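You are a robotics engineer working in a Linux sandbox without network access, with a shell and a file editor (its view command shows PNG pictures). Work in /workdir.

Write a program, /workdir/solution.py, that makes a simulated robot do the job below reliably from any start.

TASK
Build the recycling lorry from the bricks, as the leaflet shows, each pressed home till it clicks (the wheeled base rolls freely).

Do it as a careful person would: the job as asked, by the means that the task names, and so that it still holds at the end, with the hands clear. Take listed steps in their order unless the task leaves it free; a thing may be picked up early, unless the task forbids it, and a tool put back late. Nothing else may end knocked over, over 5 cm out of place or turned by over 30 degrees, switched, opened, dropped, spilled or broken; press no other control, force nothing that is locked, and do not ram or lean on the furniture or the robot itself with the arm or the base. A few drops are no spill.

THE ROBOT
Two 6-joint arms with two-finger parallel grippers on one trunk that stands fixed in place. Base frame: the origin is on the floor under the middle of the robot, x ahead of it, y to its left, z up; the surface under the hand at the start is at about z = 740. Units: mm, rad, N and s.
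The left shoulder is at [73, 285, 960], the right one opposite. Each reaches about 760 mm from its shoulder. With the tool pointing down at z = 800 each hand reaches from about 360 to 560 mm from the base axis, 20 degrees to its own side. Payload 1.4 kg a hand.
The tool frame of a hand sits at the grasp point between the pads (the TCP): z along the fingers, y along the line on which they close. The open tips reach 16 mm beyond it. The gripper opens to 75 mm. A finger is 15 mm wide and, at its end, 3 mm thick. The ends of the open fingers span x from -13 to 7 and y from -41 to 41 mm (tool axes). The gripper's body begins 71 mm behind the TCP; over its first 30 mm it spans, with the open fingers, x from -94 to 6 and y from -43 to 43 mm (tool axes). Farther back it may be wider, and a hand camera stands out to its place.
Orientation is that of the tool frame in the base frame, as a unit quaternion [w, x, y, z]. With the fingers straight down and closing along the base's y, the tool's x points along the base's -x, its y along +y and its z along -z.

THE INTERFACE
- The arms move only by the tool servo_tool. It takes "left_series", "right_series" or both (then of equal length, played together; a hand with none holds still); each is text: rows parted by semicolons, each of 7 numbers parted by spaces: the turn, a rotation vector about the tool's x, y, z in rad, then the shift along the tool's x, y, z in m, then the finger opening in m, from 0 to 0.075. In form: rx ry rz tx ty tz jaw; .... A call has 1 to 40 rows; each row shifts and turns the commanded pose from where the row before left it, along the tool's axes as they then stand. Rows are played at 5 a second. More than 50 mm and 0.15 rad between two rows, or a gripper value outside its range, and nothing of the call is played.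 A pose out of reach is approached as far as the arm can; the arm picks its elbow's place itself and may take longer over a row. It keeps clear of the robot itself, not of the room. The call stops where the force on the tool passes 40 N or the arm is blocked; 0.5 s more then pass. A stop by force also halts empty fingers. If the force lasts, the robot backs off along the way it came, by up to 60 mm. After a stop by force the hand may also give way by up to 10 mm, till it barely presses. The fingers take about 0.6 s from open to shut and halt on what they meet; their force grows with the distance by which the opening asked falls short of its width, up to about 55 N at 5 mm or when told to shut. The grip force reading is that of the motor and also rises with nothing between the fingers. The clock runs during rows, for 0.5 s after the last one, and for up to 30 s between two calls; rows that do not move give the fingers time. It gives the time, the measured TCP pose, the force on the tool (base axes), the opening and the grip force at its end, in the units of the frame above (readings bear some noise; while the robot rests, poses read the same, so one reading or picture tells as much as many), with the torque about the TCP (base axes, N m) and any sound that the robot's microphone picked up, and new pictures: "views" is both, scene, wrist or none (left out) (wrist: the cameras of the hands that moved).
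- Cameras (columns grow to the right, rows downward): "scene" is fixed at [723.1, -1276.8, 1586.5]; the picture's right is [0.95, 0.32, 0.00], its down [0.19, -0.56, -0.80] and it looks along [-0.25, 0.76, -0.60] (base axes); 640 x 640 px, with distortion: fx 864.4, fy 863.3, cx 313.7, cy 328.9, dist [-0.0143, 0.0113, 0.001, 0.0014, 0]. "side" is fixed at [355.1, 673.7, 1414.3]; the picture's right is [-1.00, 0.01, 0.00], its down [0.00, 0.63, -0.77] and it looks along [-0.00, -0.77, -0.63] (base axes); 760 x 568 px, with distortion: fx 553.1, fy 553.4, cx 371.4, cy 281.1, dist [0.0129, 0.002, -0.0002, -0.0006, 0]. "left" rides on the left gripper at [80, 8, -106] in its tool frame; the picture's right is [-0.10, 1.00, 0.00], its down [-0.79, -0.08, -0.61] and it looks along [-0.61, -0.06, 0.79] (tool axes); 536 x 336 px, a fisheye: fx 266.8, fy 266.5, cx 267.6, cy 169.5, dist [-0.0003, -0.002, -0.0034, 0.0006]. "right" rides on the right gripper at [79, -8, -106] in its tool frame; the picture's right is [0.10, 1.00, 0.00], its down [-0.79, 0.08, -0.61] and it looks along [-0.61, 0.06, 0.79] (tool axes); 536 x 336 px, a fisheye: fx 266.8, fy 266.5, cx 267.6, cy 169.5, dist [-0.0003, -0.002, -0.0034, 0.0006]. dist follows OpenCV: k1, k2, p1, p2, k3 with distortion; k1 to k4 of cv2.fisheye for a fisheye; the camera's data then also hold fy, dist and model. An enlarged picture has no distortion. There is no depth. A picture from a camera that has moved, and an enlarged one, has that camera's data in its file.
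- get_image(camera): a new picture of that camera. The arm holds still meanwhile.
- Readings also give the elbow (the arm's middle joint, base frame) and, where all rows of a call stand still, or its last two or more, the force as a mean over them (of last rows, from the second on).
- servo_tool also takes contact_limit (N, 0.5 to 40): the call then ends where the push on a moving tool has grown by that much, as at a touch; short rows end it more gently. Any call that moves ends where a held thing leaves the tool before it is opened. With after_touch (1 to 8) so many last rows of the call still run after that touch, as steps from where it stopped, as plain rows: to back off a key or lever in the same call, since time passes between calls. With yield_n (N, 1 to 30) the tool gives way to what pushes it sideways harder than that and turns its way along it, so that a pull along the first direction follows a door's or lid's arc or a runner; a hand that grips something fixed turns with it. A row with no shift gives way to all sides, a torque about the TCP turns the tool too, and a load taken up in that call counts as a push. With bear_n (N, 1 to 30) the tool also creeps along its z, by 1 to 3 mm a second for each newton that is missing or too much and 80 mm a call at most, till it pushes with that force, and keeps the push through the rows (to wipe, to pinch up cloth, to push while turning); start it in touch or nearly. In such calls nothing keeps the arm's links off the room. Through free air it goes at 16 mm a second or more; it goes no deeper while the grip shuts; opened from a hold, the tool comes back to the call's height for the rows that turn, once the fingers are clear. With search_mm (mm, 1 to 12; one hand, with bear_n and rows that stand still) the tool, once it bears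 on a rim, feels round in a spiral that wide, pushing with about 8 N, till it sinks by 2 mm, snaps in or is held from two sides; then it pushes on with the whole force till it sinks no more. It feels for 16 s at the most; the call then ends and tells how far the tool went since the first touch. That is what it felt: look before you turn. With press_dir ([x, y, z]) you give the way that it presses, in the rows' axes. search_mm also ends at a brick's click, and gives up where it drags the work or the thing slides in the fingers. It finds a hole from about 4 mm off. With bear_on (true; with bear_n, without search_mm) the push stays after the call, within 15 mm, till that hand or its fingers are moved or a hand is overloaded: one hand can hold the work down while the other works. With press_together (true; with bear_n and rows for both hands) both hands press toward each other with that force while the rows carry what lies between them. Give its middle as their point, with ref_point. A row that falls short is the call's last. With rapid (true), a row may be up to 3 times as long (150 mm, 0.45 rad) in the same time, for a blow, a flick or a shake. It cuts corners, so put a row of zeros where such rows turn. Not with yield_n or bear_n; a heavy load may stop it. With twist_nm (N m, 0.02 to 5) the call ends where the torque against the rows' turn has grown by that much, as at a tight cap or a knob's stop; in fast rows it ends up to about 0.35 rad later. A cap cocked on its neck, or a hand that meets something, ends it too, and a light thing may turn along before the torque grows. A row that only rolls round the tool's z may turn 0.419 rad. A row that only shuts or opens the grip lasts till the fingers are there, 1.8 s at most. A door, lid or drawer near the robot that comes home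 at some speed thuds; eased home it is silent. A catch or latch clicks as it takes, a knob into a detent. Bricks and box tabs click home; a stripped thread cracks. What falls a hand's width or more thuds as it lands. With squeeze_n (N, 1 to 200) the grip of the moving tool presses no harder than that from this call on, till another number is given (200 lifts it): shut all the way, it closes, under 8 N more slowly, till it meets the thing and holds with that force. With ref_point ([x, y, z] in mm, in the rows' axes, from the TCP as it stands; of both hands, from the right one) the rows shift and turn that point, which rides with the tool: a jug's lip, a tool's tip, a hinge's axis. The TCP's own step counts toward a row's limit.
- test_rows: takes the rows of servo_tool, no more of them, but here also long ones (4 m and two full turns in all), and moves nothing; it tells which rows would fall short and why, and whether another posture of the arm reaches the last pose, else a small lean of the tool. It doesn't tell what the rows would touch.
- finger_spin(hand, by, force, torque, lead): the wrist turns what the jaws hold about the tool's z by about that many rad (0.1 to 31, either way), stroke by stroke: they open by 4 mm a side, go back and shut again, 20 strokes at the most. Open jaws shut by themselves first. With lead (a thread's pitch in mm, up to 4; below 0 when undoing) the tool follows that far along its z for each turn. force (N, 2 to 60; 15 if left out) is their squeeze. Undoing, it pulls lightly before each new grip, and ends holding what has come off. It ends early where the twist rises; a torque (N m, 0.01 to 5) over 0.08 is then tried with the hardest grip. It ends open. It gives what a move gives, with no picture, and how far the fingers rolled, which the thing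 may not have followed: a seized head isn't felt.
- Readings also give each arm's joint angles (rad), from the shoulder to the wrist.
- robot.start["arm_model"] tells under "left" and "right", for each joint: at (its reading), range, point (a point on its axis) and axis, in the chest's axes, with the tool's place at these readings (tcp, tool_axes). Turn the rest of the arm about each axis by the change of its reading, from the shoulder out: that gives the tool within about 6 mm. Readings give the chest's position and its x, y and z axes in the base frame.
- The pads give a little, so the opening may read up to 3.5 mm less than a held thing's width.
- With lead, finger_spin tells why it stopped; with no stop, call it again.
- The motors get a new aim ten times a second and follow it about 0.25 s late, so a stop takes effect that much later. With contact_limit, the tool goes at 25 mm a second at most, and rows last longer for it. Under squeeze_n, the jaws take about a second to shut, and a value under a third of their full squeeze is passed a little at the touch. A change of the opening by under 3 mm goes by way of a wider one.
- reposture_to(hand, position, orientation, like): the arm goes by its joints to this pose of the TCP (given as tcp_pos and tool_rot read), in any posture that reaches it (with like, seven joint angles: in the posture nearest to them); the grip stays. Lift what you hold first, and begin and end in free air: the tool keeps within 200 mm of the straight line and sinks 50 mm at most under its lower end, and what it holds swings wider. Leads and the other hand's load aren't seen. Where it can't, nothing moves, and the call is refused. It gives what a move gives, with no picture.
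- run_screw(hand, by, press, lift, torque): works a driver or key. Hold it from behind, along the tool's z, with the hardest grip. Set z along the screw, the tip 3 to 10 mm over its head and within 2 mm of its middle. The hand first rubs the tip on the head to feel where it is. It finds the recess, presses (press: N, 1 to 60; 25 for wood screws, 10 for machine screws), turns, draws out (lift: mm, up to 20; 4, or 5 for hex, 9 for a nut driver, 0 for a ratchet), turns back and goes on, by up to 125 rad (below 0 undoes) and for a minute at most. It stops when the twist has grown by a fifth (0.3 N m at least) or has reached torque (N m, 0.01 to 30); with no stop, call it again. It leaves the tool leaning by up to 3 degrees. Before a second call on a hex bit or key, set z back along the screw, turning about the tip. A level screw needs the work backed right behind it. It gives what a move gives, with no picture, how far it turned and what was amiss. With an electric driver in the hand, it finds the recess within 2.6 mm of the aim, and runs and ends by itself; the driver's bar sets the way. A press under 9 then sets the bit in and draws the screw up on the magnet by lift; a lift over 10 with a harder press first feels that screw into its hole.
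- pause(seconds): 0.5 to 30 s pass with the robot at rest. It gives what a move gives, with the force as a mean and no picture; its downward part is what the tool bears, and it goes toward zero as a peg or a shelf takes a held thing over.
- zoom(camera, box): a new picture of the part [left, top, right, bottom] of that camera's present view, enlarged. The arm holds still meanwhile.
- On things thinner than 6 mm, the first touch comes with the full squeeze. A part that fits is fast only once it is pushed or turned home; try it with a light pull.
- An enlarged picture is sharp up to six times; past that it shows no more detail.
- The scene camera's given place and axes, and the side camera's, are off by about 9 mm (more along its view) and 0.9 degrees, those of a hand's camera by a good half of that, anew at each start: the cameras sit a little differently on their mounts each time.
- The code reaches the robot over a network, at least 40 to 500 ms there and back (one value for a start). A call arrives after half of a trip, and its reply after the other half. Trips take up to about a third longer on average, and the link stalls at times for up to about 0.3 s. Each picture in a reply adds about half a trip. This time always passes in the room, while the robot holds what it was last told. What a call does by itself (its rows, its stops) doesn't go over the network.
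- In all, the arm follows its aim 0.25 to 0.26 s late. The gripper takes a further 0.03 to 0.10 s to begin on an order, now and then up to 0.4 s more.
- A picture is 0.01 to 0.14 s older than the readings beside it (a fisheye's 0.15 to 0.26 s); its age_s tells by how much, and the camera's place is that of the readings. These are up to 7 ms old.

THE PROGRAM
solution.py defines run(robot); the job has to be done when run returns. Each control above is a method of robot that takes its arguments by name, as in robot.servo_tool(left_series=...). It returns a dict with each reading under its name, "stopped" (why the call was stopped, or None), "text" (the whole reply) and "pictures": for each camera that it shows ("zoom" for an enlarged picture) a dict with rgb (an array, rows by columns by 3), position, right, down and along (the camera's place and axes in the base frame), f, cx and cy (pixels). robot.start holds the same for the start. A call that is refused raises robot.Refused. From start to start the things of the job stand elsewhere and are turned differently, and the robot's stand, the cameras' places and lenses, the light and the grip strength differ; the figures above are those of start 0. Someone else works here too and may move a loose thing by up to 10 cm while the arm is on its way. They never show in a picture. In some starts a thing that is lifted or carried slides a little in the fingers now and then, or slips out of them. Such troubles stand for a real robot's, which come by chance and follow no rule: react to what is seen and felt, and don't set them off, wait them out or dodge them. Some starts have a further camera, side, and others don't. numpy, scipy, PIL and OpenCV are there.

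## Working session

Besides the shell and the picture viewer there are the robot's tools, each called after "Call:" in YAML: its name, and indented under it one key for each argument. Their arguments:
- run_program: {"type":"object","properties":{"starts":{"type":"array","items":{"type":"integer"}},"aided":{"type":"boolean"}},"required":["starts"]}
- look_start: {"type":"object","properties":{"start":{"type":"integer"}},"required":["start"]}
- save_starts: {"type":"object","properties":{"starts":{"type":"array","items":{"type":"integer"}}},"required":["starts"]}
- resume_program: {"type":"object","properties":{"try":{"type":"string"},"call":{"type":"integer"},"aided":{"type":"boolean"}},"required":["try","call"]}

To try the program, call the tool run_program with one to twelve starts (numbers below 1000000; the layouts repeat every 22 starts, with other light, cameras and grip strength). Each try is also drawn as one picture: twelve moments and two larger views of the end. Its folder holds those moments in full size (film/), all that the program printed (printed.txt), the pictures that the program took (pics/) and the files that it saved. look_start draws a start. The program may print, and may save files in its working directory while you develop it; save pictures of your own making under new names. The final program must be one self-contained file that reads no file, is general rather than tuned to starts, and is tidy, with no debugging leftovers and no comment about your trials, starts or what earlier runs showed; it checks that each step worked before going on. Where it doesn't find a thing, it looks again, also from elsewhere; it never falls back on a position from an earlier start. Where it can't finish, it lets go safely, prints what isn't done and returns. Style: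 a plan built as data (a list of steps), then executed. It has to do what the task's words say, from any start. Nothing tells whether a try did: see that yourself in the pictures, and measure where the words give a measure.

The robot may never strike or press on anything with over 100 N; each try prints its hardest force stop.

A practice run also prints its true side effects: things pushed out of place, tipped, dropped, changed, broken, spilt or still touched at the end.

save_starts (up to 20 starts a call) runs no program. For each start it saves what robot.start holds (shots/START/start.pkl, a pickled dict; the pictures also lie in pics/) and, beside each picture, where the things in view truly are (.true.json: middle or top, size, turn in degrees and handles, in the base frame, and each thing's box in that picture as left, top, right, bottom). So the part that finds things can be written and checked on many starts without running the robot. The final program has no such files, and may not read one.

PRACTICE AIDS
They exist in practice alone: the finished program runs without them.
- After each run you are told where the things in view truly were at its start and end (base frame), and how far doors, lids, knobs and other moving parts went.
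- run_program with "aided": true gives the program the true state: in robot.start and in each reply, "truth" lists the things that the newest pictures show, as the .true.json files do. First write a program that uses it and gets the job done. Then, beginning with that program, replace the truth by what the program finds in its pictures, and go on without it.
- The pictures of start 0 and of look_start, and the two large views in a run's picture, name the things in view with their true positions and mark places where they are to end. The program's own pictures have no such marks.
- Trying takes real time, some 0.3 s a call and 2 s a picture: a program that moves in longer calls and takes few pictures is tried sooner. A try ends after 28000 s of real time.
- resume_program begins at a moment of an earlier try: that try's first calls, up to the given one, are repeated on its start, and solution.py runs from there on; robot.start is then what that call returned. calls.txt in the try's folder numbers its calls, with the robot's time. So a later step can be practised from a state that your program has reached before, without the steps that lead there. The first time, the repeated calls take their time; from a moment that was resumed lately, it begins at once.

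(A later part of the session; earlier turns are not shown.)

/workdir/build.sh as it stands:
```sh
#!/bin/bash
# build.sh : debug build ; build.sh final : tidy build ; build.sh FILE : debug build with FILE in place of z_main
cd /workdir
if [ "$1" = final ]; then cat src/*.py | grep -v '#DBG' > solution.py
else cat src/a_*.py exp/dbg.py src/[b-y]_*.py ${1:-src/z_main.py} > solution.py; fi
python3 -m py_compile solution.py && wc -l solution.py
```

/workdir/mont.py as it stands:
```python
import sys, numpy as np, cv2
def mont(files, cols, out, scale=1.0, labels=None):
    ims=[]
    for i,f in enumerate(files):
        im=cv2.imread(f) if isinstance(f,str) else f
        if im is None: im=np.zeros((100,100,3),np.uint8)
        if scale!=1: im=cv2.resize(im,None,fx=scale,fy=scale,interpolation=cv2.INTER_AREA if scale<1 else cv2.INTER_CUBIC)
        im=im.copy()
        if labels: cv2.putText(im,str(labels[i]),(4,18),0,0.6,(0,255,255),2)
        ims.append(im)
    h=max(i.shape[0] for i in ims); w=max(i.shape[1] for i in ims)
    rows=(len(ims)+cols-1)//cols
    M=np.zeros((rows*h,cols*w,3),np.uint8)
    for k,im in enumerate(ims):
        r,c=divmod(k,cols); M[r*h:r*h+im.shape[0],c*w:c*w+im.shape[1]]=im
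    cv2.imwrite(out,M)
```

```bash
cd /workdir; cat src/h_world.py src/i_plan.py
```

```text
# ------------------------------------------------------------------ the things and where they lie

ERROR_SPREAD = np.r_[8, 5, 5, 0.01, 0.025, 0.012, [0.02] * 6, [0.002] * 6, [0.005] * 3]


class Thing:
    """A part or the base, with the sightings of it since it last moved."""

    def __init__(self, shape, frame):
        self.shape, self.frame, self.body = shape, frame, SHAPES[shape]
        self.sightings, self.tints, self.weight = [], [], 0.0
        self.load = []  # for the base: the shape and seat of each part on it

    @property
    def middle(self):
        return middle_of(self.shape, self.frame)

    @property
    def corners(self):
        return apply(self.frame, CORNERS * SIZES[self.shape])

    @property
    def upright(self):
        return self.frame[2, 2] > 0.8

    @property
    def colour(self):
        if self.shape != 'brick':
            return ONLY_COLOUR.get(self.shape, 'dark grey')
        return min((colour for colour in COLOURS if colour not in ('orange', 'grey')),
                   key=lambda colour: sum(np.log1p(unlikeness(seen, colour)) for seen in self.tints))

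    def resting(self):
        """A frame under its middle whose z is the thing's most upward axis, and its sizes in that."""
        up = self.frame[2, :3]
        z = np.eye(3)[abs(up).argmax()] * np.sign(up[abs(up).argmax()])
        y = Z if z[1] else Y
        axes = np.c_[np.cross(y, z), y, z]
        size = abs(axes.T) @ SIZES[self.shape]
        return pose(self.middle, self.frame[:3, :3] @ axes) @ pose(-Z * size[2] / 2), size

    def boxes(self):
        """Upright boxes that hold it: x, y, yaw, half length, half width and top."""
        frame, size = self.resting()
        yaw, studs = yaw_of(frame), STUD_HEIGHT * (self.shape != 'tile')
        grow = abs(frame[:2, 2] @ frame[:2, :2]) * size[2] / 2 + studs * (not self.upright) * X[:2]
        boxes = [(*self.middle[:2], yaw, *(size[:2] / 2 + grow), self.corners[:, 2].max() + studs * self.upright)]
        if self.shape == 'base':
            for end in (-1, 1):
                x, y, top = apply(frame, [end * 80, 0, BASE_DECK])
                boxes.append((x, y, yaw, 18, TRACK / 2, top))
        for shape, seat in self.load:
            boxes += Thing(shape, self.frame @ seat).boxes()
        return boxes

    def like(self, frame):
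        """Of the two ways round that look the same, the one nearer to this thing's pose."""
        flipped = self.shape != 'slope' and frame[:3, 1] @ self.frame[:3, 1] < 0
        return frame @ HALF_TURN if flipped else frame

    def sighted(self, view, seen):
        camera = view.arm.camera_of(view)
        seen = inverse(camera) @ self.like(camera @ seen)
        ray = seen[:3, :3].T @ unit(seen[:3, 3])
        vague = length(seen[:3, 3]) / 300 * (1.6 if self.shape in ('tile', 'bar') else 1.0)
        weight = np.eye(6) / (0.007 + 0.007 * vague) ** 2
        weight[:3, :3] = np.linalg.inv(np.eye(3) * 1.4 ** 2 + np.outer(ray, ray) * (1.5 * vague ** 2) ** 2)
        self.sightings.append((view.arm, view.angles, view.strain, seen, weight))


def error_slopes(arm, angles, strain, frame):
    """How a pose that the camera sees shifts and turns, along its own axes, with each error."""
    tool, points, axes = arm.chain.links(angles + arm.errors[6:12] + arm.errors[12:18] * strain)
    base = arm.base
    tool, points, axes = base @ tool, apply(base, points), axes @ base[:3, :3].T
    points = np.r_[[arm.chain.foot] * 3, points, points, [apply(tool, TIP)] * 3]
    axes = np.r_[np.eye(3), axes, axes * strain[:, None], tool[:3, :3].T]
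    twists = np.r_[np.eye(3, 6), np.c_[np.cross(axes, frame[:3, 3] - points), axes]]
    return np.r_[frame[:3, :3].T @ twists[:, :3].T, frame[:3, :3].T @ twists[:, 3:].T]


def calibrate(arms, things, doubts):
    """Sets the arms' errors and the things' poses so that all sightings agree.

    Most things lie flat on the board; doubts say, round by round, how far off they may seem."""
    columns = {arm: slice(21 * k, 21 * k + 21) for k, arm in enumerate(arms)}
    for doubt in doubts:
        normal = np.diag(np.tile(1 / ERROR_SPREAD ** 2, len(arms)))
        push = -normal @ np.concatenate([arm.errors for arm in arms])
        blocks = []
        for thing in things:
            own, cross, pull = np.eye(6) * 1e-6, np.zeros((len(push), 6)), np.zeros(6)
            for arm, angles, strain, seen, weight in thing.sightings:
                frame = arm.tool_at(angles, strain) @ arm.eye @ seen
                miss, slopes = difference(thing.frame, frame), error_slopes(arm, angles, strain, frame)
                weight = weight / (1 + miss @ weight @ miss / (12 * doubt ** 2))
                normal[columns[arm], columns[arm]] += slopes.T @ weight @ slopes
                push[columns[arm]] -= slopes.T @ weight @ miss
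                cross[columns[arm]] -= slopes.T @ weight
                own += weight
                pull += weight @ miss
            up = thing.frame[2, :3]
            if up[2] > 0.9 and thing.sightings:
                miss = np.array([thing.frame[2, 3] - BOARD, -up[1], up[0]])
                spread = np.array([1.3, 0.012, 0.012]) * doubt
                stiffness = 9 / spread ** 2 / (1 + ((miss / spread) ** 2).sum() / 3) ** 2
                own[2:5, 2:5] += np.diag(stiffness)
                pull[2:5] += stiffness * miss * [-1, 1, 1]
            own = np.linalg.inv(own)
            normal -= cross @ own @ cross.T
            push -= cross @ own @ pull
            blocks.append((own, cross, pull))
        step = np.linalg.solve(normal, push)
        for arm in arms:
            arm.errors = arm.errors + step[columns[arm]]
        for thing, (own, cross, pull) in zip(things, blocks):
            thing.frame = nudged(thing.frame, own @ (pull - cross.T @ step))


def box_gap(points, box):
    """The distance from points to an upright box that reaches down to the table (below 0 inside)."""
    x, y, yaw, half_x, half_y, top = box
    local = (points - [x, y, top]) @ turn(Z * yaw)
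    over = np.concatenate([abs(local[..., :2]) - [half_x, half_y], local[..., 2:]], axis=-1)
    return length(np.maximum(over, 0)) + np.minimum(over.max(axis=-1), 0)


class World:
    """What is known of the things, and of the board with its green mat."""

    def __init__(self, arms):
        self.arms = arms
        self.things, self.former, self.overviews = [], [], []
        self.mat = None  # a box, as in Thing.boxes
        self.near, self.far = 200.0, 460.0  # the mat's ends along x; cautious till it is seen

    @property
    def base(self):
        return max((t for t in self.things if t.shape == 'base'), key=lambda t: t.weight, default=None)

    def calibrate(self, doubts=(1,)):
        calibrate(self.arms, [thing for thing in self.things + self.former if thing.sightings], doubts)

    def moved(self, thing, frame):
        """Keeps a thing's old sightings for the calibration, and puts it elsewhere."""
        if len(thing.sightings) > 1:
            self.former.append(Thing(thing.shape, thing.frame))
            self.former[-1].sightings = thing.sightings
        thing.frame, thing.sightings = frame, []

    def add(self, view, shape, seen, weight, colour):
        """Takes in a sighting, as of a known thing if one like it lies there."""
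        frame = view.arm.camera_of(view) @ seen
        gate = 20 if view.arm.errors.any() else 45
        alike = [t for t in self.things if t.shape == shape and length(t.frame[:3, 3] - frame[:3, 3]) < gate
                 and length(difference(t.frame, t.like(frame))[3:]) < 0.17]
        thing = min(alike, key=lambda t: length(t.frame[:3, 3] - frame[:3, 3]), default=None)
        if thing is None:
            thing = Thing(shape, frame)
            self.things.append(thing)
        thing.sighted(view, seen)
        thing.tints.append(colour)
        thing.weight += weight

    def likely(self):
        """The things that lie where a thing can, without those that overlap a better founded one."""
        kept = []
        for thing in sorted(self.things, key=lambda t: (t is not self.base, -t.weight)):
            place = np.r_[thing.middle[:2], TABLE]
            if (TABLE - 7 < thing.corners[:, 2].min() < BOARD + 6 and place[0] < self.far + 25
                    and all(box_gap(place, other.boxes()[0]) > 3 for other in kept)
                    and (thing.shape != 'base' or thing is self.base)):
                kept.append(thing)
        return kept

    def find_mat(self):
        """Finds the mat as the dull green patch in all overviews."""
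        green = seen = 0
        for overview in self.overviews:
            rgb, valid = overview.from_above(*AREA, BOARD, 1)
            red, middle, blue = (rgb + 1.0).transpose(2, 0, 1)
            excess = 1 - (red + blue) / (2 * middle)
            green += valid & (excess > 0.09) & (excess < 0.4) & (abs(red - blue) < 0.35 * middle) & (middle > 45)
            seen += valid
        mask = cv2.morphologyEx((green > 0.45 * seen).astype(np.uint8), cv2.MORPH_OPEN, np.ones((5, 5)))
        count, labels, stats, _ = cv2.connectedComponentsWithStats(mask)
        large = [k for k in range(1, count) if stats[k, cv2.CC_STAT_AREA] > 150]
        if large:
            cells = np.argwhere(np.isin(labels, large))[:, ::-1] * 4 + AREA[0] + 1.5
            (x, y), size, yaw = cv2.minAreaRect(cells.astype(np.float32))
            size = size if abs(wrap(yaw, 180)) < 45 else size[::-1]
            self.mat = (x, y, wrap(yaw, 90) * DEG, size[0] / 2, size[1] / 2, BOARD)
            self.near, self.far = cells[:, 0].min(), max(cells[:, 0].max(), 460.0)

    # ---- room to move

    def on_mat(self, points):
        """How far inside the mat's edge points lie, seen from above."""
        return -box_gap(points * [1, 1, 0], self.mat)

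    def ground(self, points):
        x, y, yaw, half_x, half_y, top = self.mat
        board = (x - 14 * np.cos(yaw), y - 14 * np.sin(yaw), yaw, half_x + 18, half_y + 4, top)
        return np.where(box_gap(points * [1, 1, 0], board) < 0, BOARD, TABLE)

    def beyond(self, points):
        """How far points reach toward the leaflet, which leans back behind the board."""
        return points[..., 0] - (self.far + 25 + 0.5 * (points[..., 2] - TABLE))

    def obstacles(self, without=()):
        """The boxes of the things, and that of the bins which stand left of the robot."""
        bins = (self.near - 350, 740, 0, 300, 300, 910)
        return [bins] + [box for thing in self.things if thing not in without for box in thing.boxes()]

    def gap(self, points, without=()):
        """For each set of points (the last axis but one) its least distance from anything, up to 40 mm."""
        gap = np.minimum(-0.9 * self.beyond(points), 40)
        for box in self.obstacles(without):
            close = (points[..., 2] < box[5] + 40) & (abs(points[..., 1] - box[1]) < max(box[3:5]) * 1.5 + 40)
            gap[close] = np.minimum(gap[close], box_gap(points[close], box))
        return gap.min(axis=-1)

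    def lift(self, points, without=(), margin=28.0):
        """For each set of points how far it must rise to pass over everything near it."""
        floor = np.full(points.shape[:-1], BOARD)
        for box in self.obstacles(without):
            floor = np.where(box_gap(points * [1, 1, 0], box) < 25, np.maximum(floor, box[5]), floor)
        return np.maximum(floor + margin - points[..., 2], 0).max(axis=-1)


# ------------------------------------------------------------------ choosing grips, spots and ways

def carried(tools, points):
    """Points that ride with the tool, for each of many poses of it."""
    return points @ tools[:, :3, :3].transpose(0, 2, 1) + tools[:, None, :3, 3]


def awkwardness(world, arm, tools, opening, without=(), limit=9.0):
    """For each pose of the tool a cost: for joints near their ends and for things near the hand."""
    room = arm.solve(tools)[1]
    cost = np.where(room > 0.04, (np.maximum(0.3 - room, 0) / 0.15) ** 2, np.inf)
    open_ = np.flatnonzero(cost < limit)
    for batch in np.array_split(open_, len(open_) // 200 + 1):
        points = carried(tools[batch], hand_points(opening))
        gap = world.gap(points, without)
        sunk = (world.ground(points) + 8 * (hand_points(opening)[:, 2] < -45) - points[..., 2]).max(axis=1)
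        crowding = np.where(points[..., 2] < 930, 190 - points[..., 0], 0).max(axis=1)
        cost[batch] += ((np.maximum(5 - gap, 0) / 2.5) ** 2 + (np.maximum(sunk - 1, 0) / 2) ** 2
                        + (np.maximum(crowding, 0) / 40) ** 2)
    return cost


def grip(size, quarter=0, lean=12 * DEG, roll=0.0, along=0.0):
    """The tool's pose for holding a box of this size, and the width that lies between the fingers."""
    width, height = size[1 - quarter % 2], size[2]
    tip = 0.0 if height < 10 else min(5.0, height - 13) if height < 30 else height - 13
    tip = max(tip - 0.5 * width * abs(np.sin(roll)), (0.5 * width + 8) * abs(np.sin(roll)))
    along += 0.7 * (lean - 16 * DEG) * min(height - tip, 14)
    tool = hand_pose([along, 0, tip + 3.7 * abs(np.sin(lean))], 0, lean, roll)
    return flat(0, 0, 0, quarter * np.pi / 2) @ tool, width


class Grip:
    """One way to take hold of a thing; `tool` is in the thing's own frame."""

    def __init__(self, arm, tool, width, opening, cost):
        self.arm, self.tool, self.width, self.opening, self.cost = arm, tool, width, opening, cost


def grips(world, arm, thing, building):
    """The ways in which an arm can take a thing, the best first; fewer will do for building."""
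    frame, size = thing.resting()
    if building:
        choices = itertools.product((0, 2), (12, 4, 20, 26), (0,), (0,))
    elif thing.shape == 'base':
        choices = itertools.product((0, 2), (0, 12, 25, 35, 45), (0, -8, 8, -16, 16, -24, 24), (0, -45, 45))
    else:
        choices = itertools.product(range(4), (-24, -12, 0, 12, 24, 35, 45), (0, -10, 10, -20, 20), (0, -7, 7))
    tools, widths, costs = [], [], []
    for quarter, lean, roll, along in choices:
        tool, width = grip(size, quarter, lean * DEG, roll * DEG, along)
        if abs(along) < size[quarter % 2] / 2 - 6 and (size[2] > 10 or abs(roll) < 15):
            tools.append(tool)
            widths.append(width)
            costs.append(((lean - 12) / (12 if building else 35)) ** 2 + abs(roll) / 6 + 0.5 * (along != 0))
    tools, widths, found = frame @ np.array(tools), np.array(widths), []
    for width, (slack, price) in itertools.product(set(widths), ((16, 0.0), (9, 0.5))):
        chosen = np.flatnonzero(widths == width)
        total = awkwardness(world, arm, tools[chosen], width + slack, [thing]) + np.take(costs, chosen) + price
        found += [Grip(arm, inverse(thing.frame) @ tools[k], width, width + slack, cost)
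                  for k, cost in zip(chosen, total) if cost < 25]
    return sorted(found, key=lambda found: found.cost)


def spots(world, shape, without, spacing, yaws):
    """Level poses on the mat, and the room that a thing of this shape has about it at each."""
    half = np.array([96, TRACK / 2] if shape == 'base' else [20, 20])
    outline = np.array([(x, y, 5) for x in np.linspace(-half[0], half[0], 3 + int(half[0]) // 12)
                        for y in (-half[1], 0, half[1])])
    frames = np.array([flat(x, y, BOARD, yaw) for x in np.arange(world.near, world.far, spacing)
                       for y in np.arange(-600, 200, spacing) if np.hypot(x - 60, abs(y) - 300) < 600
                       for yaw in yaws])
    frames = frames[world.on_mat(carried(frames, outline)).min(axis=1) > 8]
    batches = np.array_split(frames, len(frames) // 1000 + 1)
    return frames, np.concatenate([world.gap(carried(batch, outline), without) for batch in batches])


def stages(world, builder, thing, berth):
    """Poses at which a part may be put down for the builder to take, with their costs, the best first."""
    frames, room = spots(world, thing.shape, [thing], 18, [0.0])
    room = np.minimum(room, box_gap(frames[:, :3, 3] * [1, 1, 0], berth) - 35)
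    reach = length(frames[:, :2, 3] - builder.chain.foot[:2])
    keep = (room > 12) & (reach < 570)
    turns = np.array([flat(0, 0, 0, yaw) for yaw in np.arange(12) * np.pi / 6])
    frames = (frames[keep, None] @ turns).reshape(-1, 4, 4)
    room, reach = np.repeat(room[keep], 12), np.repeat(reach[keep], 12)
    direct = np.min([awkwardness(world, builder, frames @ grip(SIZES[thing.shape], quarter)[0], 64, [thing], 3)
                     for quarter in (0, 2)], axis=0)
    cost = np.minimum(direct, 4 + np.maximum(reach - 450, 0) / 40) + ((40 - room) / 20) ** 2
    order = np.argsort(cost)
    return frames[order], cost[order]


def berths(world, builder):
    """Poses at which the lorry may be built, with their costs, the best first."""
    base = world.base
    spares = [t for t in world.things if t.colour in ('purple', 'brown')]
    frames, room = spots(world, 'base', [base], 15, np.arange(-6, 7) * 8 * DEG + np.pi / 2)
    if tilt_of(base.frame) < 1.5 * DEG and world.on_mat(base.corners).min() > 12:
        here = flat(*base.frame[:2, 3], BOARD, yaw_of(base.frame))
        frames, room = np.r_[[here], frames], np.r_[40, room]
        room[0] = 40 + 1e-3
    spoke = frames[:, :2, 3] - builder.chain.foot[:2]
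    skew = np.arcsin(np.clip((unit(spoke) * frames[:, :2, 0]).sum(axis=1), -1, 1))
    cost = (((length(spoke) - 365) / 50) ** 2 + (skew / 0.3) ** 2 + (spoke[:, 1] / 200) ** 2
            + (np.maximum(40 - room, 0) / 25) ** 2 + 2.0 * (room < 15) - 1.5 * (room > 40))
    for spare in spares:
        local = abs((spare.middle - frames[:, :3, 3])[:, None] @ frames[:, :3, :2])[:, 0]
        cost[(local < [96 + 45, TRACK / 2 + 45]).all(axis=1)] = np.inf
    order = np.argsort(cost)[:300]
    frames, cost = frames[order], cost[order]
    tools = np.array([flat(x, 0, z) @ grip(SIZES['brick'], quarter)[0]
                      for x in (-80, 80) for z in (32, 140) for quarter in (0, 2)])
    room = builder.solve((frames[:, None] @ tools).reshape(-1, 4, 4))[1].reshape(len(frames), -1)
    cost = cost + (np.maximum(0.25 - room, 0) ** 2).mean(axis=1) / 0.1 ** 2
    order = np.argsort(cost)
    return frames[order], cost[order]


def releases(world, arm, thing, held, opening, targets, costs):
    """The best way to put a held thing down at one of the targets: cost, tool and target.

    It may be let go with a slant, from which it settles; one that lies on its head goes on its side."""
    size, corners = SIZES[thing.shape], CORNERS * SIZES[thing.shape]
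    stance = np.eye(4)
    if held[2, 2] > 0.6:
        stance = pose(Z * size[0] / 2, turn(Y * np.pi / 2 * np.sign(held[2, 0]))) @ pose(-Z * size[2] / 2)
    closing, best = (stance @ inverse(held))[:3, 1], (np.inf, None, None)
    for slant in (0,) if thing.shape == 'base' else (0, -9, 9, -18, 18):
        frame = pose(axes=turn(closing * slant * DEG)) @ stance
        tips = apply(frame @ inverse(held), hand_points(arm.opening)[:8])
        frame = shifted(frame, -Z * min(apply(frame, corners)[:, 2].min(), tips[:, 2].min()))
        tools = targets @ frame @ inverse(held)
        room = arm.solve(tools)[1]
        total = costs + (slant / 12) ** 2 + (np.maximum(0.3 - room, 0) / 0.15) ** 2
        chosen = np.argsort(np.where(room > 0.04, total, np.inf))[:40]
        total = costs[chosen] + (slant / 12) ** 2 + awkwardness(world, arm, tools[chosen], opening, [thing])
        if len(chosen) and total.min() < best[0]:
            k = chosen[total.argmin()]
            best = (total.min(), tools[k], targets[k] @ stance)
    return best


def way(world, arm, goal, load=None, without=()):
    """Joint aims from the arm's aim to a goal, passing over all things and short of the leaflet."""
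    points = hand_points(max(arm.opening, 60)) if load is None else np.r_[hand_points(60), load]
    tools = np.array(arm.swing(arm.aimed, goal))
    if length(goal[:2, 3] - arm.aimed[:2, 3]) < 15 and len(tools) < 3:
        return list(arm.solve(tools[1:])[0])
    lift = world.lift(carried(tools, points), without)
    lift = np.array([(lift - 5 * np.maximum(abs(np.arange(len(lift)) - k) - 1, 0)).max() for k in range(len(lift))])
    tools[:, 2, 3] += lift
    tools[1:-1, 0, 3] -= np.maximum(world.beyond(carried(tools, points)).max(axis=1) + 10, 0)[1:-1]
    aims = list(arm.solve(tools)[0])
    return aims[:1] * (2 * (lift[0] > 3)) + aims[1:] + aims[-1:] * int(lift[-1] > 3) + [arm.solve(goal)[0]]
```

```bash
cd /workdir; cat src/j_survey.py src/k_handle.py
```

```text
# ------------------------------------------------------------------ looking over the table

CELLS = np.array([(x, y, BOARD + 11) for x in range(190, 720, 20) for y in range(-720, 440, 20)], float)


class Scout:
    """Finds the things with the hand cameras."""

    def __init__(self, world):
        self.world = world
        self.working = None
        self.vantages = []  # arm, tool and the cells that it shows
        self.base_hint = None

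    def park(self, arm):
        goal = hand_pose([290, 330, 965], 0.2) if arm.side == 'left' else hand_pose([240, -480, 965], -0.7)
        arm.play(way(self.world, arm, goal))

    def engage(self, arm):
        """Gives the room over the table to this arm."""
        if self.working is not arm:
            for other in self.world.arms:
                if other is not arm:
                    self.park(other)
            self.working = arm

    def prepare(self, arm):
        """Finds how the camera sits on the hand, and lists the poses to look from."""
        self.engage(arm)
        views = []
        for x, y in ((310, 290), (400, 220), (320, 130), (410, 310), (380, 150), (350, 330)):
            arm.play(way(self.world, arm, hand_pose([x, y if arm.sign > 0 else -y - 120, 925])), WIDE)
            views.append(arm.look_at_tips())
            if len(views) > 2 and arm.fit_tips(views):
                break
        note('sight', arm.side, len(views), arm.sight)  #DBG
        places = itertools.product(range(240, 620, 45), range(-100, 380, 60) if arm.sign > 0 else range(-660, 120, 60),
                                   (890, 960), (-45, -15, 15, 45), (0, 18))
        tools = np.array([hand_pose([x, y, z], yaw * DEG, lean * DEG) for x, y, z, yaw, lean in places])
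        tools = tools[(arm.solve(tools)[1] > 0.15) & (abs(apply(inverse(pose(arm.chain.foot)), tools[:, :3, 3])[:, 1]) < 400)]
        for tool in tools:
            camera = tool @ arm.eye
            seen = apply(inverse(camera), CELLS)
            steep = unit(camera[:3, 3] - CELLS)[:, 2]
            shown = (arm.sees(seen) > 32) & (unit(seen)[:, 2] > 0.62) & (steep > 0.6) & (length(seen) < 450)
            if camera[0, 3] > 150:
                self.vantages.append((arm, tool, (shown * np.minimum(steep / 0.8, 1) ** 2).astype(np.float16)))

    def visit(self, weights):
        """Goes to the pose that shows most of the weighted cells; gives its arm and what it shows."""
        worth = np.array([shown @ weights * (1.0 if arm is self.working else 0.6) for arm, _, shown in self.vantages])
        for k in np.argsort(-worth)[:400]:
            arm, tool, shown = self.vantages[k]
            if worth[k] > 0 and self.world.gap(apply(tool, hand_points(WIDE))) > 22 and arm.allows([arm.solve(tool)[0]]):
                self.engage(arm)
                arm.play(way(self.world, arm, tool), WIDE)
                return arm, shown.astype(float)
        raise Trouble('no place is left to look from')

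    def study(self, arm, stances=STANCES, enough=3):
        """Looks closely at whatever in the camera's picture may be a thing not yet seen so often."""
        world, overview = self.world, Overview(arm)
        world.overviews = world.overviews[-29:] + [overview]
        hints = overview.hints(arm.tool[:3, 3], 400)
        base = [hint for hint in hints if hint[1] == 'base' and hint[0] > 0.22][:1]
        budget, eye, fresh = 18, arm.camera[:3, 3], []
        for strength, kind, place, yaw in base + [hint for hint in hints if hint[1] == 'part' and hint[0] > 0.36]:
            ray = eye + np.outer(np.linspace(0.6, 1.05, 30), place - eye)
            known = [t for t in world.things if len(t.sightings) >= enough or (t.shape == 'base' and kind == 'part')]
            if (budget == 0 or place[0] > world.far + 60 or arm.sees(apply(inverse(arm.camera), place)) < 14
                    or any(box_gap(ray, box).min() < 3 for thing in known + fresh for box in thing.boxes())):
                continue
            budget -= 1
            view = arm.look(place, 125 if kind == 'base' else 48)
            shapes = ['base'] if kind == 'base' else shapes_for(view, place)
            weight, score, shape, seen = identify(view, place, yaw, {shape: stances[shape] for shape in shapes})
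            if shape is None:
                continue
            if kind == 'base':
                self.base_hint = place
                seen, score = best_slot(view, SHAPES['base'], seen)
            thing, colour = Thing(shape, arm.camera @ seen), tint(view, shape, seen)
            thing.tints.append(colour)
            whole = np.mean(arm.sees(apply(seen, CORNERS * SIZES[shape])) > 0) >= (1 if kind == 'base' else 0.75)
            good = whole and (score > 0.5 if kind == 'base' else score > 0.69 and unlikeness(colour, thing.colour) < 7)
            if score > 0.6: note('  study', round(float(strength), 2), shape, thing.colour, round(score, 2), round(weight), whole, good, fmt(thing.frame))  #DBG
            if good:
                world.add(view, shape, seen, max(weight, 10.0), colour)
                fresh.append(thing)
        world.calibrate((8, 4, 2, 1) if len(world.overviews) < 20 else (1,))

    def explore(self, wanted, done, looks, **options):
        """Looks from one place after another over the wanted cells, till done() says that it will do."""
        shown = np.zeros(len(CELLS))
        for _ in range(looks):
            weights = wanted() * 0.25 ** shown
            arm, cells = self.visit(weights)
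            note('look from', arm.side, fmt(arm.tool))  #DBG
            self.study(arm, **options)
            shown += cells
            if done(shown):
                return True
        return False

    def table(self):
        """The weights of the cells in which things may lie."""
        world = self.world
        weights = 1.0 * ((CELLS[:, 0] > world.near - 75) & (CELLS[:, 0] < world.far + 10))
        weights *= np.where((CELLS[:, 1] > -690) & (CELLS[:, 1] < 390), 1, 0.2)
        if world.base is None and self.base_hint is not None:
            weights += 8 * (length(CELLS - self.base_hint) < 110)
        return weights

    def survey(self, needs):
        """Finds all things; needs tells how many of each colour and shape there must be."""
        world = self.world

        def lacking():
            found = [(thing.colour, thing.shape) for thing in world.likely()]
            return [kind for kind in set(needs) if found.count(kind) < needs.count(kind)]

        def done(shown):
            world.find_mat()
            unseen = self.table() @ (shown < 0.3) / self.table().sum()
            note('  lacking', lacking(), 'unseen', round(unseen, 2), 'mat', np.array(world.mat or 0))  #DBG
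            return world.mat is not None and not lacking() and unseen < 0.1

        self.explore(self.table, done, 34)
        missing, world.things = lacking(), world.likely()
        world.calibrate((2, 1, 1))
        world.find_mat()
        if missing or world.mat is None:
            raise Trouble('not found: ' + (', '.join(' '.join(kind) for kind in missing) or 'the board'))

    def seek(self, thing):
        """Finds a thing again that has been moved or dropped."""
        world, place = self.world, thing.middle
        world.moved(thing, thing.frame)
        if thing in world.things:
            world.things.remove(thing)
        old = list(world.things)
        stances = {**STANCES, thing.shape: ANY_WAY} if thing.shape != 'base' else STANCES

        def found():
            fresh = [t for t in world.likely() if t not in old and (t.shape, t.colour) == (thing.shape, thing.colour)]
            return min(fresh, key=lambda t: length(t.middle - place), default=None)

        def nearby():
            return self.table() * np.exp(-0.5 * (length(CELLS - place) / 90) ** 2)

        if not self.explore(nearby, lambda shown: found(), 5, stances=stances, enough=0):
            self.explore(self.table, lambda shown: found(), 16, stances=stances, enough=0)
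        twin = found()
        world.things = [t for t in world.likely() if t is not twin and t not in old] + old
        if twin is None:
            raise Trouble(f'the {thing.colour} {thing.shape} is nowhere to be seen')
        thing.frame, thing.sightings = twin.frame, twin.sightings
        world.things.append(thing)


# ------------------------------------------------------------------ taking things up and putting them down

def screen_by(view, things):
    """Marks the things as hiding what lies behind them in a view."""
    camera = inverse(view.arm.camera_of(view))
    view.screens += [(thing.body.moved(camera @ thing.frame), 1.0) for thing in things]


class Handler:
    """Takes, carries and puts down things with either hand."""

    def __init__(self, world, scout):
        self.world, self.scout = world, scout

    def sight(self, arm, thing, search):
        """Looks at a thing afresh, within so many mm of where it should be."""
        view = arm.look(thing.middle, max(SIZES[thing.shape]) * 0.6 + search + 6)
        screen_by(view, [t for t in self.world.things if t is not thing and length(t.middle - thing.middle) < 130])
        guess, turns = inverse(arm.camera) @ thing.frame, (0, -5, 5) if search > 6 else (0,)
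        guesses = [guess @ flat(0, 0, 0, angle * DEG * 48 / max(SIZES[thing.shape])) for angle in turns]
        seen, score = view.find(thing.body, guesses, search, tries=3)
        if thing.shape == 'base':
            seen, score = best_slot(view, thing.body, seen)
        frame = arm.camera @ seen
        change = difference(thing.frame, frame)
        show(view, [(thing.body, seen)], f'sight {score:.2f}'); note('  sight', round(score, 2), sd(change))  #DBG
        if score < 0.5 or (thing.shape != 'base' and unlikeness(tint(view, thing.shape, seen), thing.colour) > 25):
            raise Missing(f'the {thing.colour} {thing.shape} is not where it was')
        if length(change[:3]) > 5 or length(change[3:]) > 0.06:
            self.world.moved(thing, frame)
        thing.sighted(view, seen)
        thing.frame = frame
        return change

    def in_hand(self, arm, thing, held):
        """A held thing's pose in the tool's frame."""
        view = arm.look(middle_of(thing.shape, arm.tool @ held), max(SIZES[thing.shape]) * 0.6 + 14)
        guesses = [inverse(arm.eye) @ pose(TIP, turn(Y * angle * DEG)) @ pose(-TIP) @ held for angle in (0, -7, 7)]
        seen, score = view.find(thing.body, guesses, 7, tries=3)
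        show(view, [(thing.body, seen)], f'held {score:.2f}'); note('  held', round(score, 2), sd(difference(held, arm.eye @ seen)), 'opening', arm.opening)  #DBG
        if score < 0.45:
            raise Trouble(f'the {thing.colour} {thing.shape} is not in the hand as it should be')
        return arm.eye @ seen

    def rise(self, arm, height):
        arm.play([arm.solve(shifted(arm.aimed, Z * height * share))[0] for share in (0.15, 0.5, 1, 1)])

    def take(self, thing, grip):
        """Takes a thing up; gives its pose in the tool's frame."""
        arm, drop = grip.arm, 45.0
        self.scout.engage(arm)
        hover = shifted(thing.frame @ grip.tool, Z * drop)
        arm.play(way(self.world, arm, hover), grip.opening)
        while arm.trims < 2:
            arm.play(arm.easing(hover))
            arm.trim()
        change = self.sight(arm, thing, 14)
        if length(change[:3]) > 7 or length(change[3:]) > 0.15:
            raise Trouble('the grip has to be planned anew')
        thin = thing.resting()[1][2] < 10
        offset = Z * 0.6 * thin
        for _ in range(4):
            arm.play(arm.easing(shifted(thing.frame @ grip.tool, -offset), drop))
            self.sight(arm, thing, 5)
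            miss = apply(arm.tool, TIP) - apply(thing.frame @ grip.tool, TIP)
            note('  at grip', miss, 'force', arm.force)  #DBG
            if length(miss[:2]) < 2.2 and -2 < miss[2] < (1.0 if thin else 2.0):
                break
            offset, drop = np.clip(offset + 0.7 * miss, -3, 3), 6.0
        if length(miss[:2]) > 4.5 or miss[2] > (2.5 if thin else 6.0):
            raise Trouble('the fingers did not get down beside the part')
        held = inverse(arm.tool) @ thing.frame
        arm.play([arm.aim], 0)
        if not grip.width - 5 < arm.opening < grip.width + 5:
            raise Trouble('the fingers did not close on the part')
        self.rise(arm, 22)
        held = self.in_hand(arm, thing, held)
        self.world.moved(thing, arm.tool @ held)
        return held

    def put(self, arm, thing, held, targets, costs):
        """Puts a held thing down at the best of the targets."""
        opening = arm.opening + 11
        costs = costs.copy()
        for _ in range(6):
            cost, tool, target = releases(self.world, arm, thing, held, opening, targets, costs)
            if tool is None:
                raise Trouble('there is no place to put the part down')
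            if arm.allows([arm.solve(shifted(tool, Z * 35))[0], arm.solve(tool)[0]]):
                break
            costs[length(targets[:, :3, 3] - target[:3, 3]) < 30] += 10
        note('  put', round(cost, 1), fmt(target))  #DBG
        load = apply(held, CORNERS * SIZES[thing.shape])
        arm.play(way(self.world, arm, shifted(tool, Z * 35), load, [thing]))
        arm.play(arm.easing(shifted(tool, -Z * 1.0), 35))
        arm.play([arm.aim], opening)
        self.world.moved(thing, target)
        self.rise(arm, 45)

    def shift(self, thing, targets, costs, limit=np.inf):
        """Moves a thing to the best of the targets, if there is a way that costs less than the limit."""
        plans = []
        for arm in self.world.arms:
            options = grips(self.world, arm, thing, False)
            if not thing.upright:
                options = [g for g in options if abs(g.tool[2, 1]) < 0.3 and (g.tool[2, 2] < -0.3 or thing.frame[2, 2] < -0.6)]
            for option in options[:3] + options[3:40:3]:
                if option.cost < min([limit] + [plan[0] + 2 for plan in plans]):
                    cost = releases(self.world, arm, thing, inverse(option.tool), option.width + 10, targets, costs)[0]
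                    plans.append((option.cost + cost + np.random.uniform(0, 0.5), option))
        for cost, option in sorted(plans, key=lambda plan: plan[0])[:6]:
            if cost < limit and self.reaches(thing, option):
                note(' shift with', option.arm.side, round(option.cost, 1), round(cost, 1), 'width', option.width, option.opening, 'tool z', option.tool[:3, 2])  #DBG
                self.put(option.arm, thing, self.take(thing, option), targets, costs)
                return True
        return False

    def reaches(self, thing, grip):
        tool = thing.frame @ grip.tool
        return grip.arm.allows(grip.arm.solve(np.array([shifted(tool, Z * 45), tool]))[0])
```

```bash
cd /workdir; cat src/l_build.py src/z_main.py exp/dbg.py; cat dm.py last.sh
```

```text
# ------------------------------------------------------------------ building

RESTING = 4.55  # how far above its seat a part stands while it rests on the studs
PRESS = 30.0  # N


class Workshop:
    """The steps of the plan."""

    def __init__(self, robot):
        self.world = World([Arm(robot, 'left'), Arm(robot, 'right')])
        self.scout = Scout(self.world)
        self.hands = Handler(self.world, self.scout)
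        self.arm = None  # the arm that builds
        self.berth = None  # the box that is kept free for the lorry
        self.drift = {}  # for either heading of the hand: by how much a part lands off its aim

    def survey(self, needs):
        for arm in self.world.arms:
            self.scout.prepare(arm)
        self.scout.survey(needs)
        self.arm = min(self.world.arms, key=lambda arm: length(arm.chain.foot - self.world.base.middle))
        for t in self.world.things: note('thing', t.colour, t.shape, len(t.sightings), round(t.weight), fmt(t.frame))  #DBG

    def persist(self, thing, attempt, tries=10):
        """Repeats an attempt at something till it says that it is done, and gets over what goes wrong."""
        for _ in range(tries):
            try:
                if attempt():
                    return
            except Trouble as trouble:
                note(' TROUBLE', repr(trouble))  #DBG
                self.recover(thing, trouble)
        raise Trouble(f'gave up on the {thing.colour} {thing.shape}')

    def recover(self, thing, trouble):
        arm = self.scout.working
        if arm.jaw == 0:
            arm.play([arm.aim] * 3)
            if arm.opening > 10:
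                return self.set_aside(arm, thing)
            self.world.moved(thing, pose(apply(arm.tool, TIP) * [1, 1, 0] + Z * BOARD))
            trouble = Missing()
        self.hands.rise(arm, 40)
        if isinstance(trouble, Missing):
            self.scout.seek(thing)

    def set_aside(self, arm, thing):
        arm.play([arm.aim], arm.opening + 10)
        self.hands.rise(arm, 45)

    def stage(self, thing, limit=np.inf):
        return self.hands.shift(thing, *stages(self.world, self.arm, thing, self.berth), limit)

    def berth_base(self):
        """Brings the base to where the building arm reaches all of it well."""
        world, base = self.world, self.world.base
        frame = berths(world, self.arm)[0][0]
        self.berth = (*frame[:2, 3], yaw_of(frame), 96, TRACK / 2, BOARD)
        note('berth', fmt(frame), 'base', fmt(base.frame))  #DBG
        for thing in [t for t in world.things if t is not base and t.colour not in ('purple', 'brown')]:
            if box_gap(thing.corners * [1, 1, 0], self.berth).min() < 18:
                note('clear', thing.colour, thing.shape)  #DBG
                self.persist(thing, lambda: self.stage(thing))

        def attempt():
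            miss = difference(frame, base.frame)
            if length(miss[:2]) < 20 and abs(wrap(miss[5], np.pi)) < 0.12 and tilt_of(base.frame) < 2 * DEG:
                return True
            self.hands.shift(base, np.array([frame, frame @ HALF_TURN]), np.zeros(2))
            self.hands.sight(self.scout.working, base, 14)

        self.persist(base, attempt)

    def fit(self, colour, shape, place, height):
        """Fetches a part and presses it home; place is along the lorry from its middle, height from the ground."""
        world, seat = self.world, pose([place, 0, height])
        world.calibrate()
        thing = min((t for t in world.things if (t.colour, t.shape) == (colour, shape)),
                    key=lambda t: length(t.middle - world.base.middle))
        note('=====', colour, shape, place, height, fmt(thing.frame), 'cpu', round(time.process_time()), 'wall', round(time.time() - T0))  #DBG
        seats = [seat] if shape == 'slope' else [seat, seat @ HALF_TURN]

        def attempt():
            options = grips(world, self.arm, thing, True) if thing.upright else []
            for option in options:
                option.cost += min(self.seat_cost(option.tool, seat) for seat in seats)
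            option = next((g for g in sorted(options, key=lambda g: g.cost)[:3] if self.hands.reaches(thing, g)), None)
            cost = np.inf if option is None else option.cost
            note(' direct', round(cost, 1))  #DBG
            if (cost > 3.5 and self.stage(thing, cost - 2)) or option is None:
                return False
            held = self.hands.take(thing, option)
            self.press_home(thing, held, min(seats, key=lambda seat: self.seat_cost(inverse(held), seat)))
            return True

        self.persist(thing, attempt)
        world.things.remove(thing)

    def neighbour_side(self, seat):
        """+1 or -1 if a part stands right before or behind this seat on its level, else 0."""
        for shape, other in self.world.base.load:
            gap = other[:3, 3] - seat[:3, 3]
            if abs(gap[0]) < 33 and gap[2] < 1 < gap[2] + SIZES[shape][2]:
                return np.sign(gap[0])
        return 0

    def seat_cost(self, tool, seat):
        """The cost of a grip at a seat; the camera had better not look over the part beside it."""
        room = self.arm.solve(self.world.base.frame @ seat @ tool)[1]
        facing = -(seat @ tool)[0, 0] * self.neighbour_side(seat)
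        return (max(0.25 - room, 0) / 0.08) ** 2 + 0.6 * (facing < 0)

    def compare(self, thing, held, seat, search):
        """Sees the held part and the lorry in one picture: the part in the tool's frame, the lorry in the room."""
        arm, base = self.arm, self.world.base
        part, goal = middle_of(thing.shape, arm.tool @ held), middle_of(thing.shape, base.frame @ seat)
        view = arm.look((part + goal) / 2 + 8 * unit((arm.camera[:3, 3] - goal) * [1, 1, 0]),
                        52 + search + length(part - goal) / 3)
        screen_by(view, [base])
        seen, score = view.find(thing.body, [inverse(arm.eye) @ held], 4, 1.2, tries=2)
        view.screens[-1] = (thing.body.moved(seen), 1.0)
        guesses = [inverse(arm.camera) @ base.frame @ flat(0, 0, z, angle * DEG)
                   for z, angle in (((0, 0), (0, -3), (0, 3)) if search > 6 else ((0, 0), (-3, 0)))]
        lorry, lorry_score = view.find(base.body, guesses, search, tries=2)
        if search > 6:
            lorry, lorry_score = best_slot(view, base.body, lorry)
        view.screens.pop(); show(view, [(thing.body, seen), (base.body, lorry)], f'cmp {score:.2f} {lorry_score:.2f}')  #DBG
        note('    cmp', round(score, 2), round(lorry_score, 2), 'held', sd(difference(held, arm.eye @ seen)), 'lorry', sd(difference(base.frame, arm.camera @ lorry)))  #DBG
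        if score < 0.4:
            raise Trouble(f'the {thing.colour} {thing.shape} is not in the hand as it should be')
        if lorry_score < 0.4:
            raise Trouble('the lorry is not where it was')
        return arm.eye @ seen, arm.camera @ lorry

    def press_home(self, thing, held, seat):
        """Sets the held part on its studs again and again till it clicks, then lets go."""
        arm, world, base = self.arm, self.world, self.world.base
        aside = -X * self.neighbour_side(seat)
        drift = self.drift.setdefault((seat @ inverse(held))[0, 0] > 0, np.zeros(6))

        def tool_at(offset):
            spot = nudged(base.frame @ pose(seat[:3, 3] + offset), -drift)
            return spot @ pose(axes=seat[:3, :3]) @ inverse(held)

        above = 42 if aside.any() and SIZES[thing.shape][2] > 10 else 30
        load = apply(held, CORNERS * SIZES[thing.shape])
        arm.play(way(world, arm, tool_at(5 * aside + Z * above), load, [thing]))
        held, base.frame = self.compare(thing, held, seat, 12)
        arm.play(arm.easing(tool_at(4 * aside + Z * 12), above - 12))
        arm.trim()
        held, base.frame = self.compare(thing, held, seat, 5)
        for attempt in range(25):
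            fade = 1 - np.arange(28) / 27
            path = arm.solve(np.array([tool_at(aside * 3 * share ** 2 + Z * (6.2 + 3.8 * share)) for share in fade]))[0]
            aims = list(path + np.outer(1.5 * fade * (-1) ** np.arange(28), DEAD_BAND))
            touch, spot = arm.solve(tool_at(Z * RESTING))[0], apply(base.frame, seat[:3, 3])
            aims += [arm.pushing(touch, -Z * force, spot) for force in (4, 8, 14, 20, 26, PRESS, PRESS, 15, 4, 4)]
            arm.play(([arm.solve(tool_at(Z * 13))[0]] * 2 if attempt else []) + aims)
            held, lorry = self.compare(thing, held, seat, 5)
            miss = difference(lorry @ pose(seat[:3, 3]), arm.tool @ held @ pose(axes=seat[:3, :3].T))
            ray = unit(lorry[:3, :3].T @ (spot - arm.camera[:3, 3]))
            note('  peck', attempt, 'CLICK' if arm.clicked else '', sd(miss), 'fixed', (miss[:3] + ray * (RESTING - miss[2]) / ray[2])[:2], 'drift', sd(drift), 'F', arm.force)  #DBG
            base.frame = nudged(base.frame, difference(base.frame, lorry) * [1, 1, 0, 0, 0, 1])
            if arm.clicked or miss[2] < 1.8:
                break
            miss[:3] += ray * np.clip(RESTING - miss[2], -1, 1) / ray[2]
            drift += 0.4 * np.clip(miss, [-2, -2, 0, -0.02, -0.02, -0.02], [2, 2, 0, 0.02, 0.02, 0.02])
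        else:
            raise Trouble(f'the {thing.colour} {thing.shape} does not go home')
        arm.play([arm.aim], 60)
        self.hands.rise(arm, 45)
        base.load.append((thing.shape, seat))
        base.body = base.body.topped(thing.body.moved(seat))
        world.moved(base, base.frame)

    def rest(self):
        for arm in self.world.arms:
            self.scout.park(arm)


# ------------------------------------------------------------------ the plan

def slot(number):
    """The middle of one of the six places on the base, counted from its front."""
    return (2.5 - number) * 2 * PITCH


FIRST, SECOND, THIRD = BASE_DECK, BASE_DECK + BRICK, BASE_DECK + 2 * BRICK
BODY = list(enumerate(('green', 'red', 'yellow', 'blue'), 1))
PARTS = [*((colour, 'brick', slot(k), FIRST) for k, colour in BODY),
         ('white', 'brick', slot(0), FIRST), ('black', 'brick', slot(5), FIRST),
         *((colour, 'brick', slot(k), SECOND) for k, colour in BODY),
         ('light blue', 'brick', slot(0), SECOND), ('orange', 'slope', slot(5), SECOND),
         *(('grey', 'tile', slot(k), THIRD) for k, _ in BODY),
         ('white', 'plate', slot(0), THIRD), ('orange', 'bar', slot(0) + PITCH / 2, THIRD + PLATE)]
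PLAN = [('survey', [('dark grey', 'base')] + [part[:2] for part in PARTS]),
        ('berth_base',),
        *(('fit', *part) for part in PARTS),
        ('rest',)]


@guarded  #DBG
def run(robot):
    workshop = Workshop(robot)
    for name, *arguments in PLAN:
        getattr(workshop, name)(*arguments)
import pickle, time, os, builtins, traceback, sys
np.set_printoptions(precision=2, suppress=True, linewidth=200)
cv2.setNumThreads(1)
T0=time.time()
def fmt(T): return f'{T[:3,3].round(1)} yaw {yaw_of(T)/DEG:.1f} up {(T[:2,2]/DEG).round(1)}'
def sd(d): return f'{d[:3].round(2)} {(d[3:]/DEG).round(1)}'
_n=[0]
def show(view,items,name):
    im=view.rgb[...,::-1].copy()
    for body,T in items:
        e,s=view.support(body,T)
        if not len(e): continue
        for p,w in zip(view.trace(e,T)[0],s): cv2.circle(im,tuple(np.round(p*16).astype(int)),12,(0,255,0) if w>.4 else (255,0,255),-1,cv2.LINE_AA,4)
    _n[0]+=1; cv2.putText(im,f'{_n[0]} {name}',(4,530),0,.8,(0,255,255),2); os.makedirs('dbg',exist_ok=True); cv2.imwrite(f'dbg/{_n[0]:03d}.jpg',im)
_log=open('log.txt','a',buffering=1) if 'start' in os.getcwd() else sys.stdout
def note(*a): builtins.print(f'[{_n[0]}]',*a,file=_log)
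def notes(text): return [l for l in text.split('\n') if l and not re.match(r'(left_|right_|chest|clock|head pan|\w+ joints allow)',l)]
def guarded(f):
    def run(robot):
        try: f(robot)
        except Exception as e: note(traceback.format_exc()); builtins.print('EXC',repr(e)[:100])
        note('end cpu',round(time.process_time()),'wall',round(time.time()-T0))
    return run
import sys,glob
from mont import *
d=sys.argv[1]; f=sorted(glob.glob(d+'/dbg/*.jpg')); a=int(sys.argv[2]) if len(sys.argv)>2 else 1; b=int(sys.argv[3]) if len(sys.argv)>3 else a+23
f=f[a-1:b]; cols=4 if len(f)<=12 else 6
mont(f,cols,'/workdir/v/a.png',float(sys.argv[4]) if len(sys.argv)>4 else (0.75 if cols==4 else 0.55))
#!/bin/bash
# last.sh [start] : folder of the newest run
ls -d /workdir/runs/*_start${1:-*} | tail -1
```

```bash
cd /workdir; ./build.sh
```

```text
1741 solution.py
```

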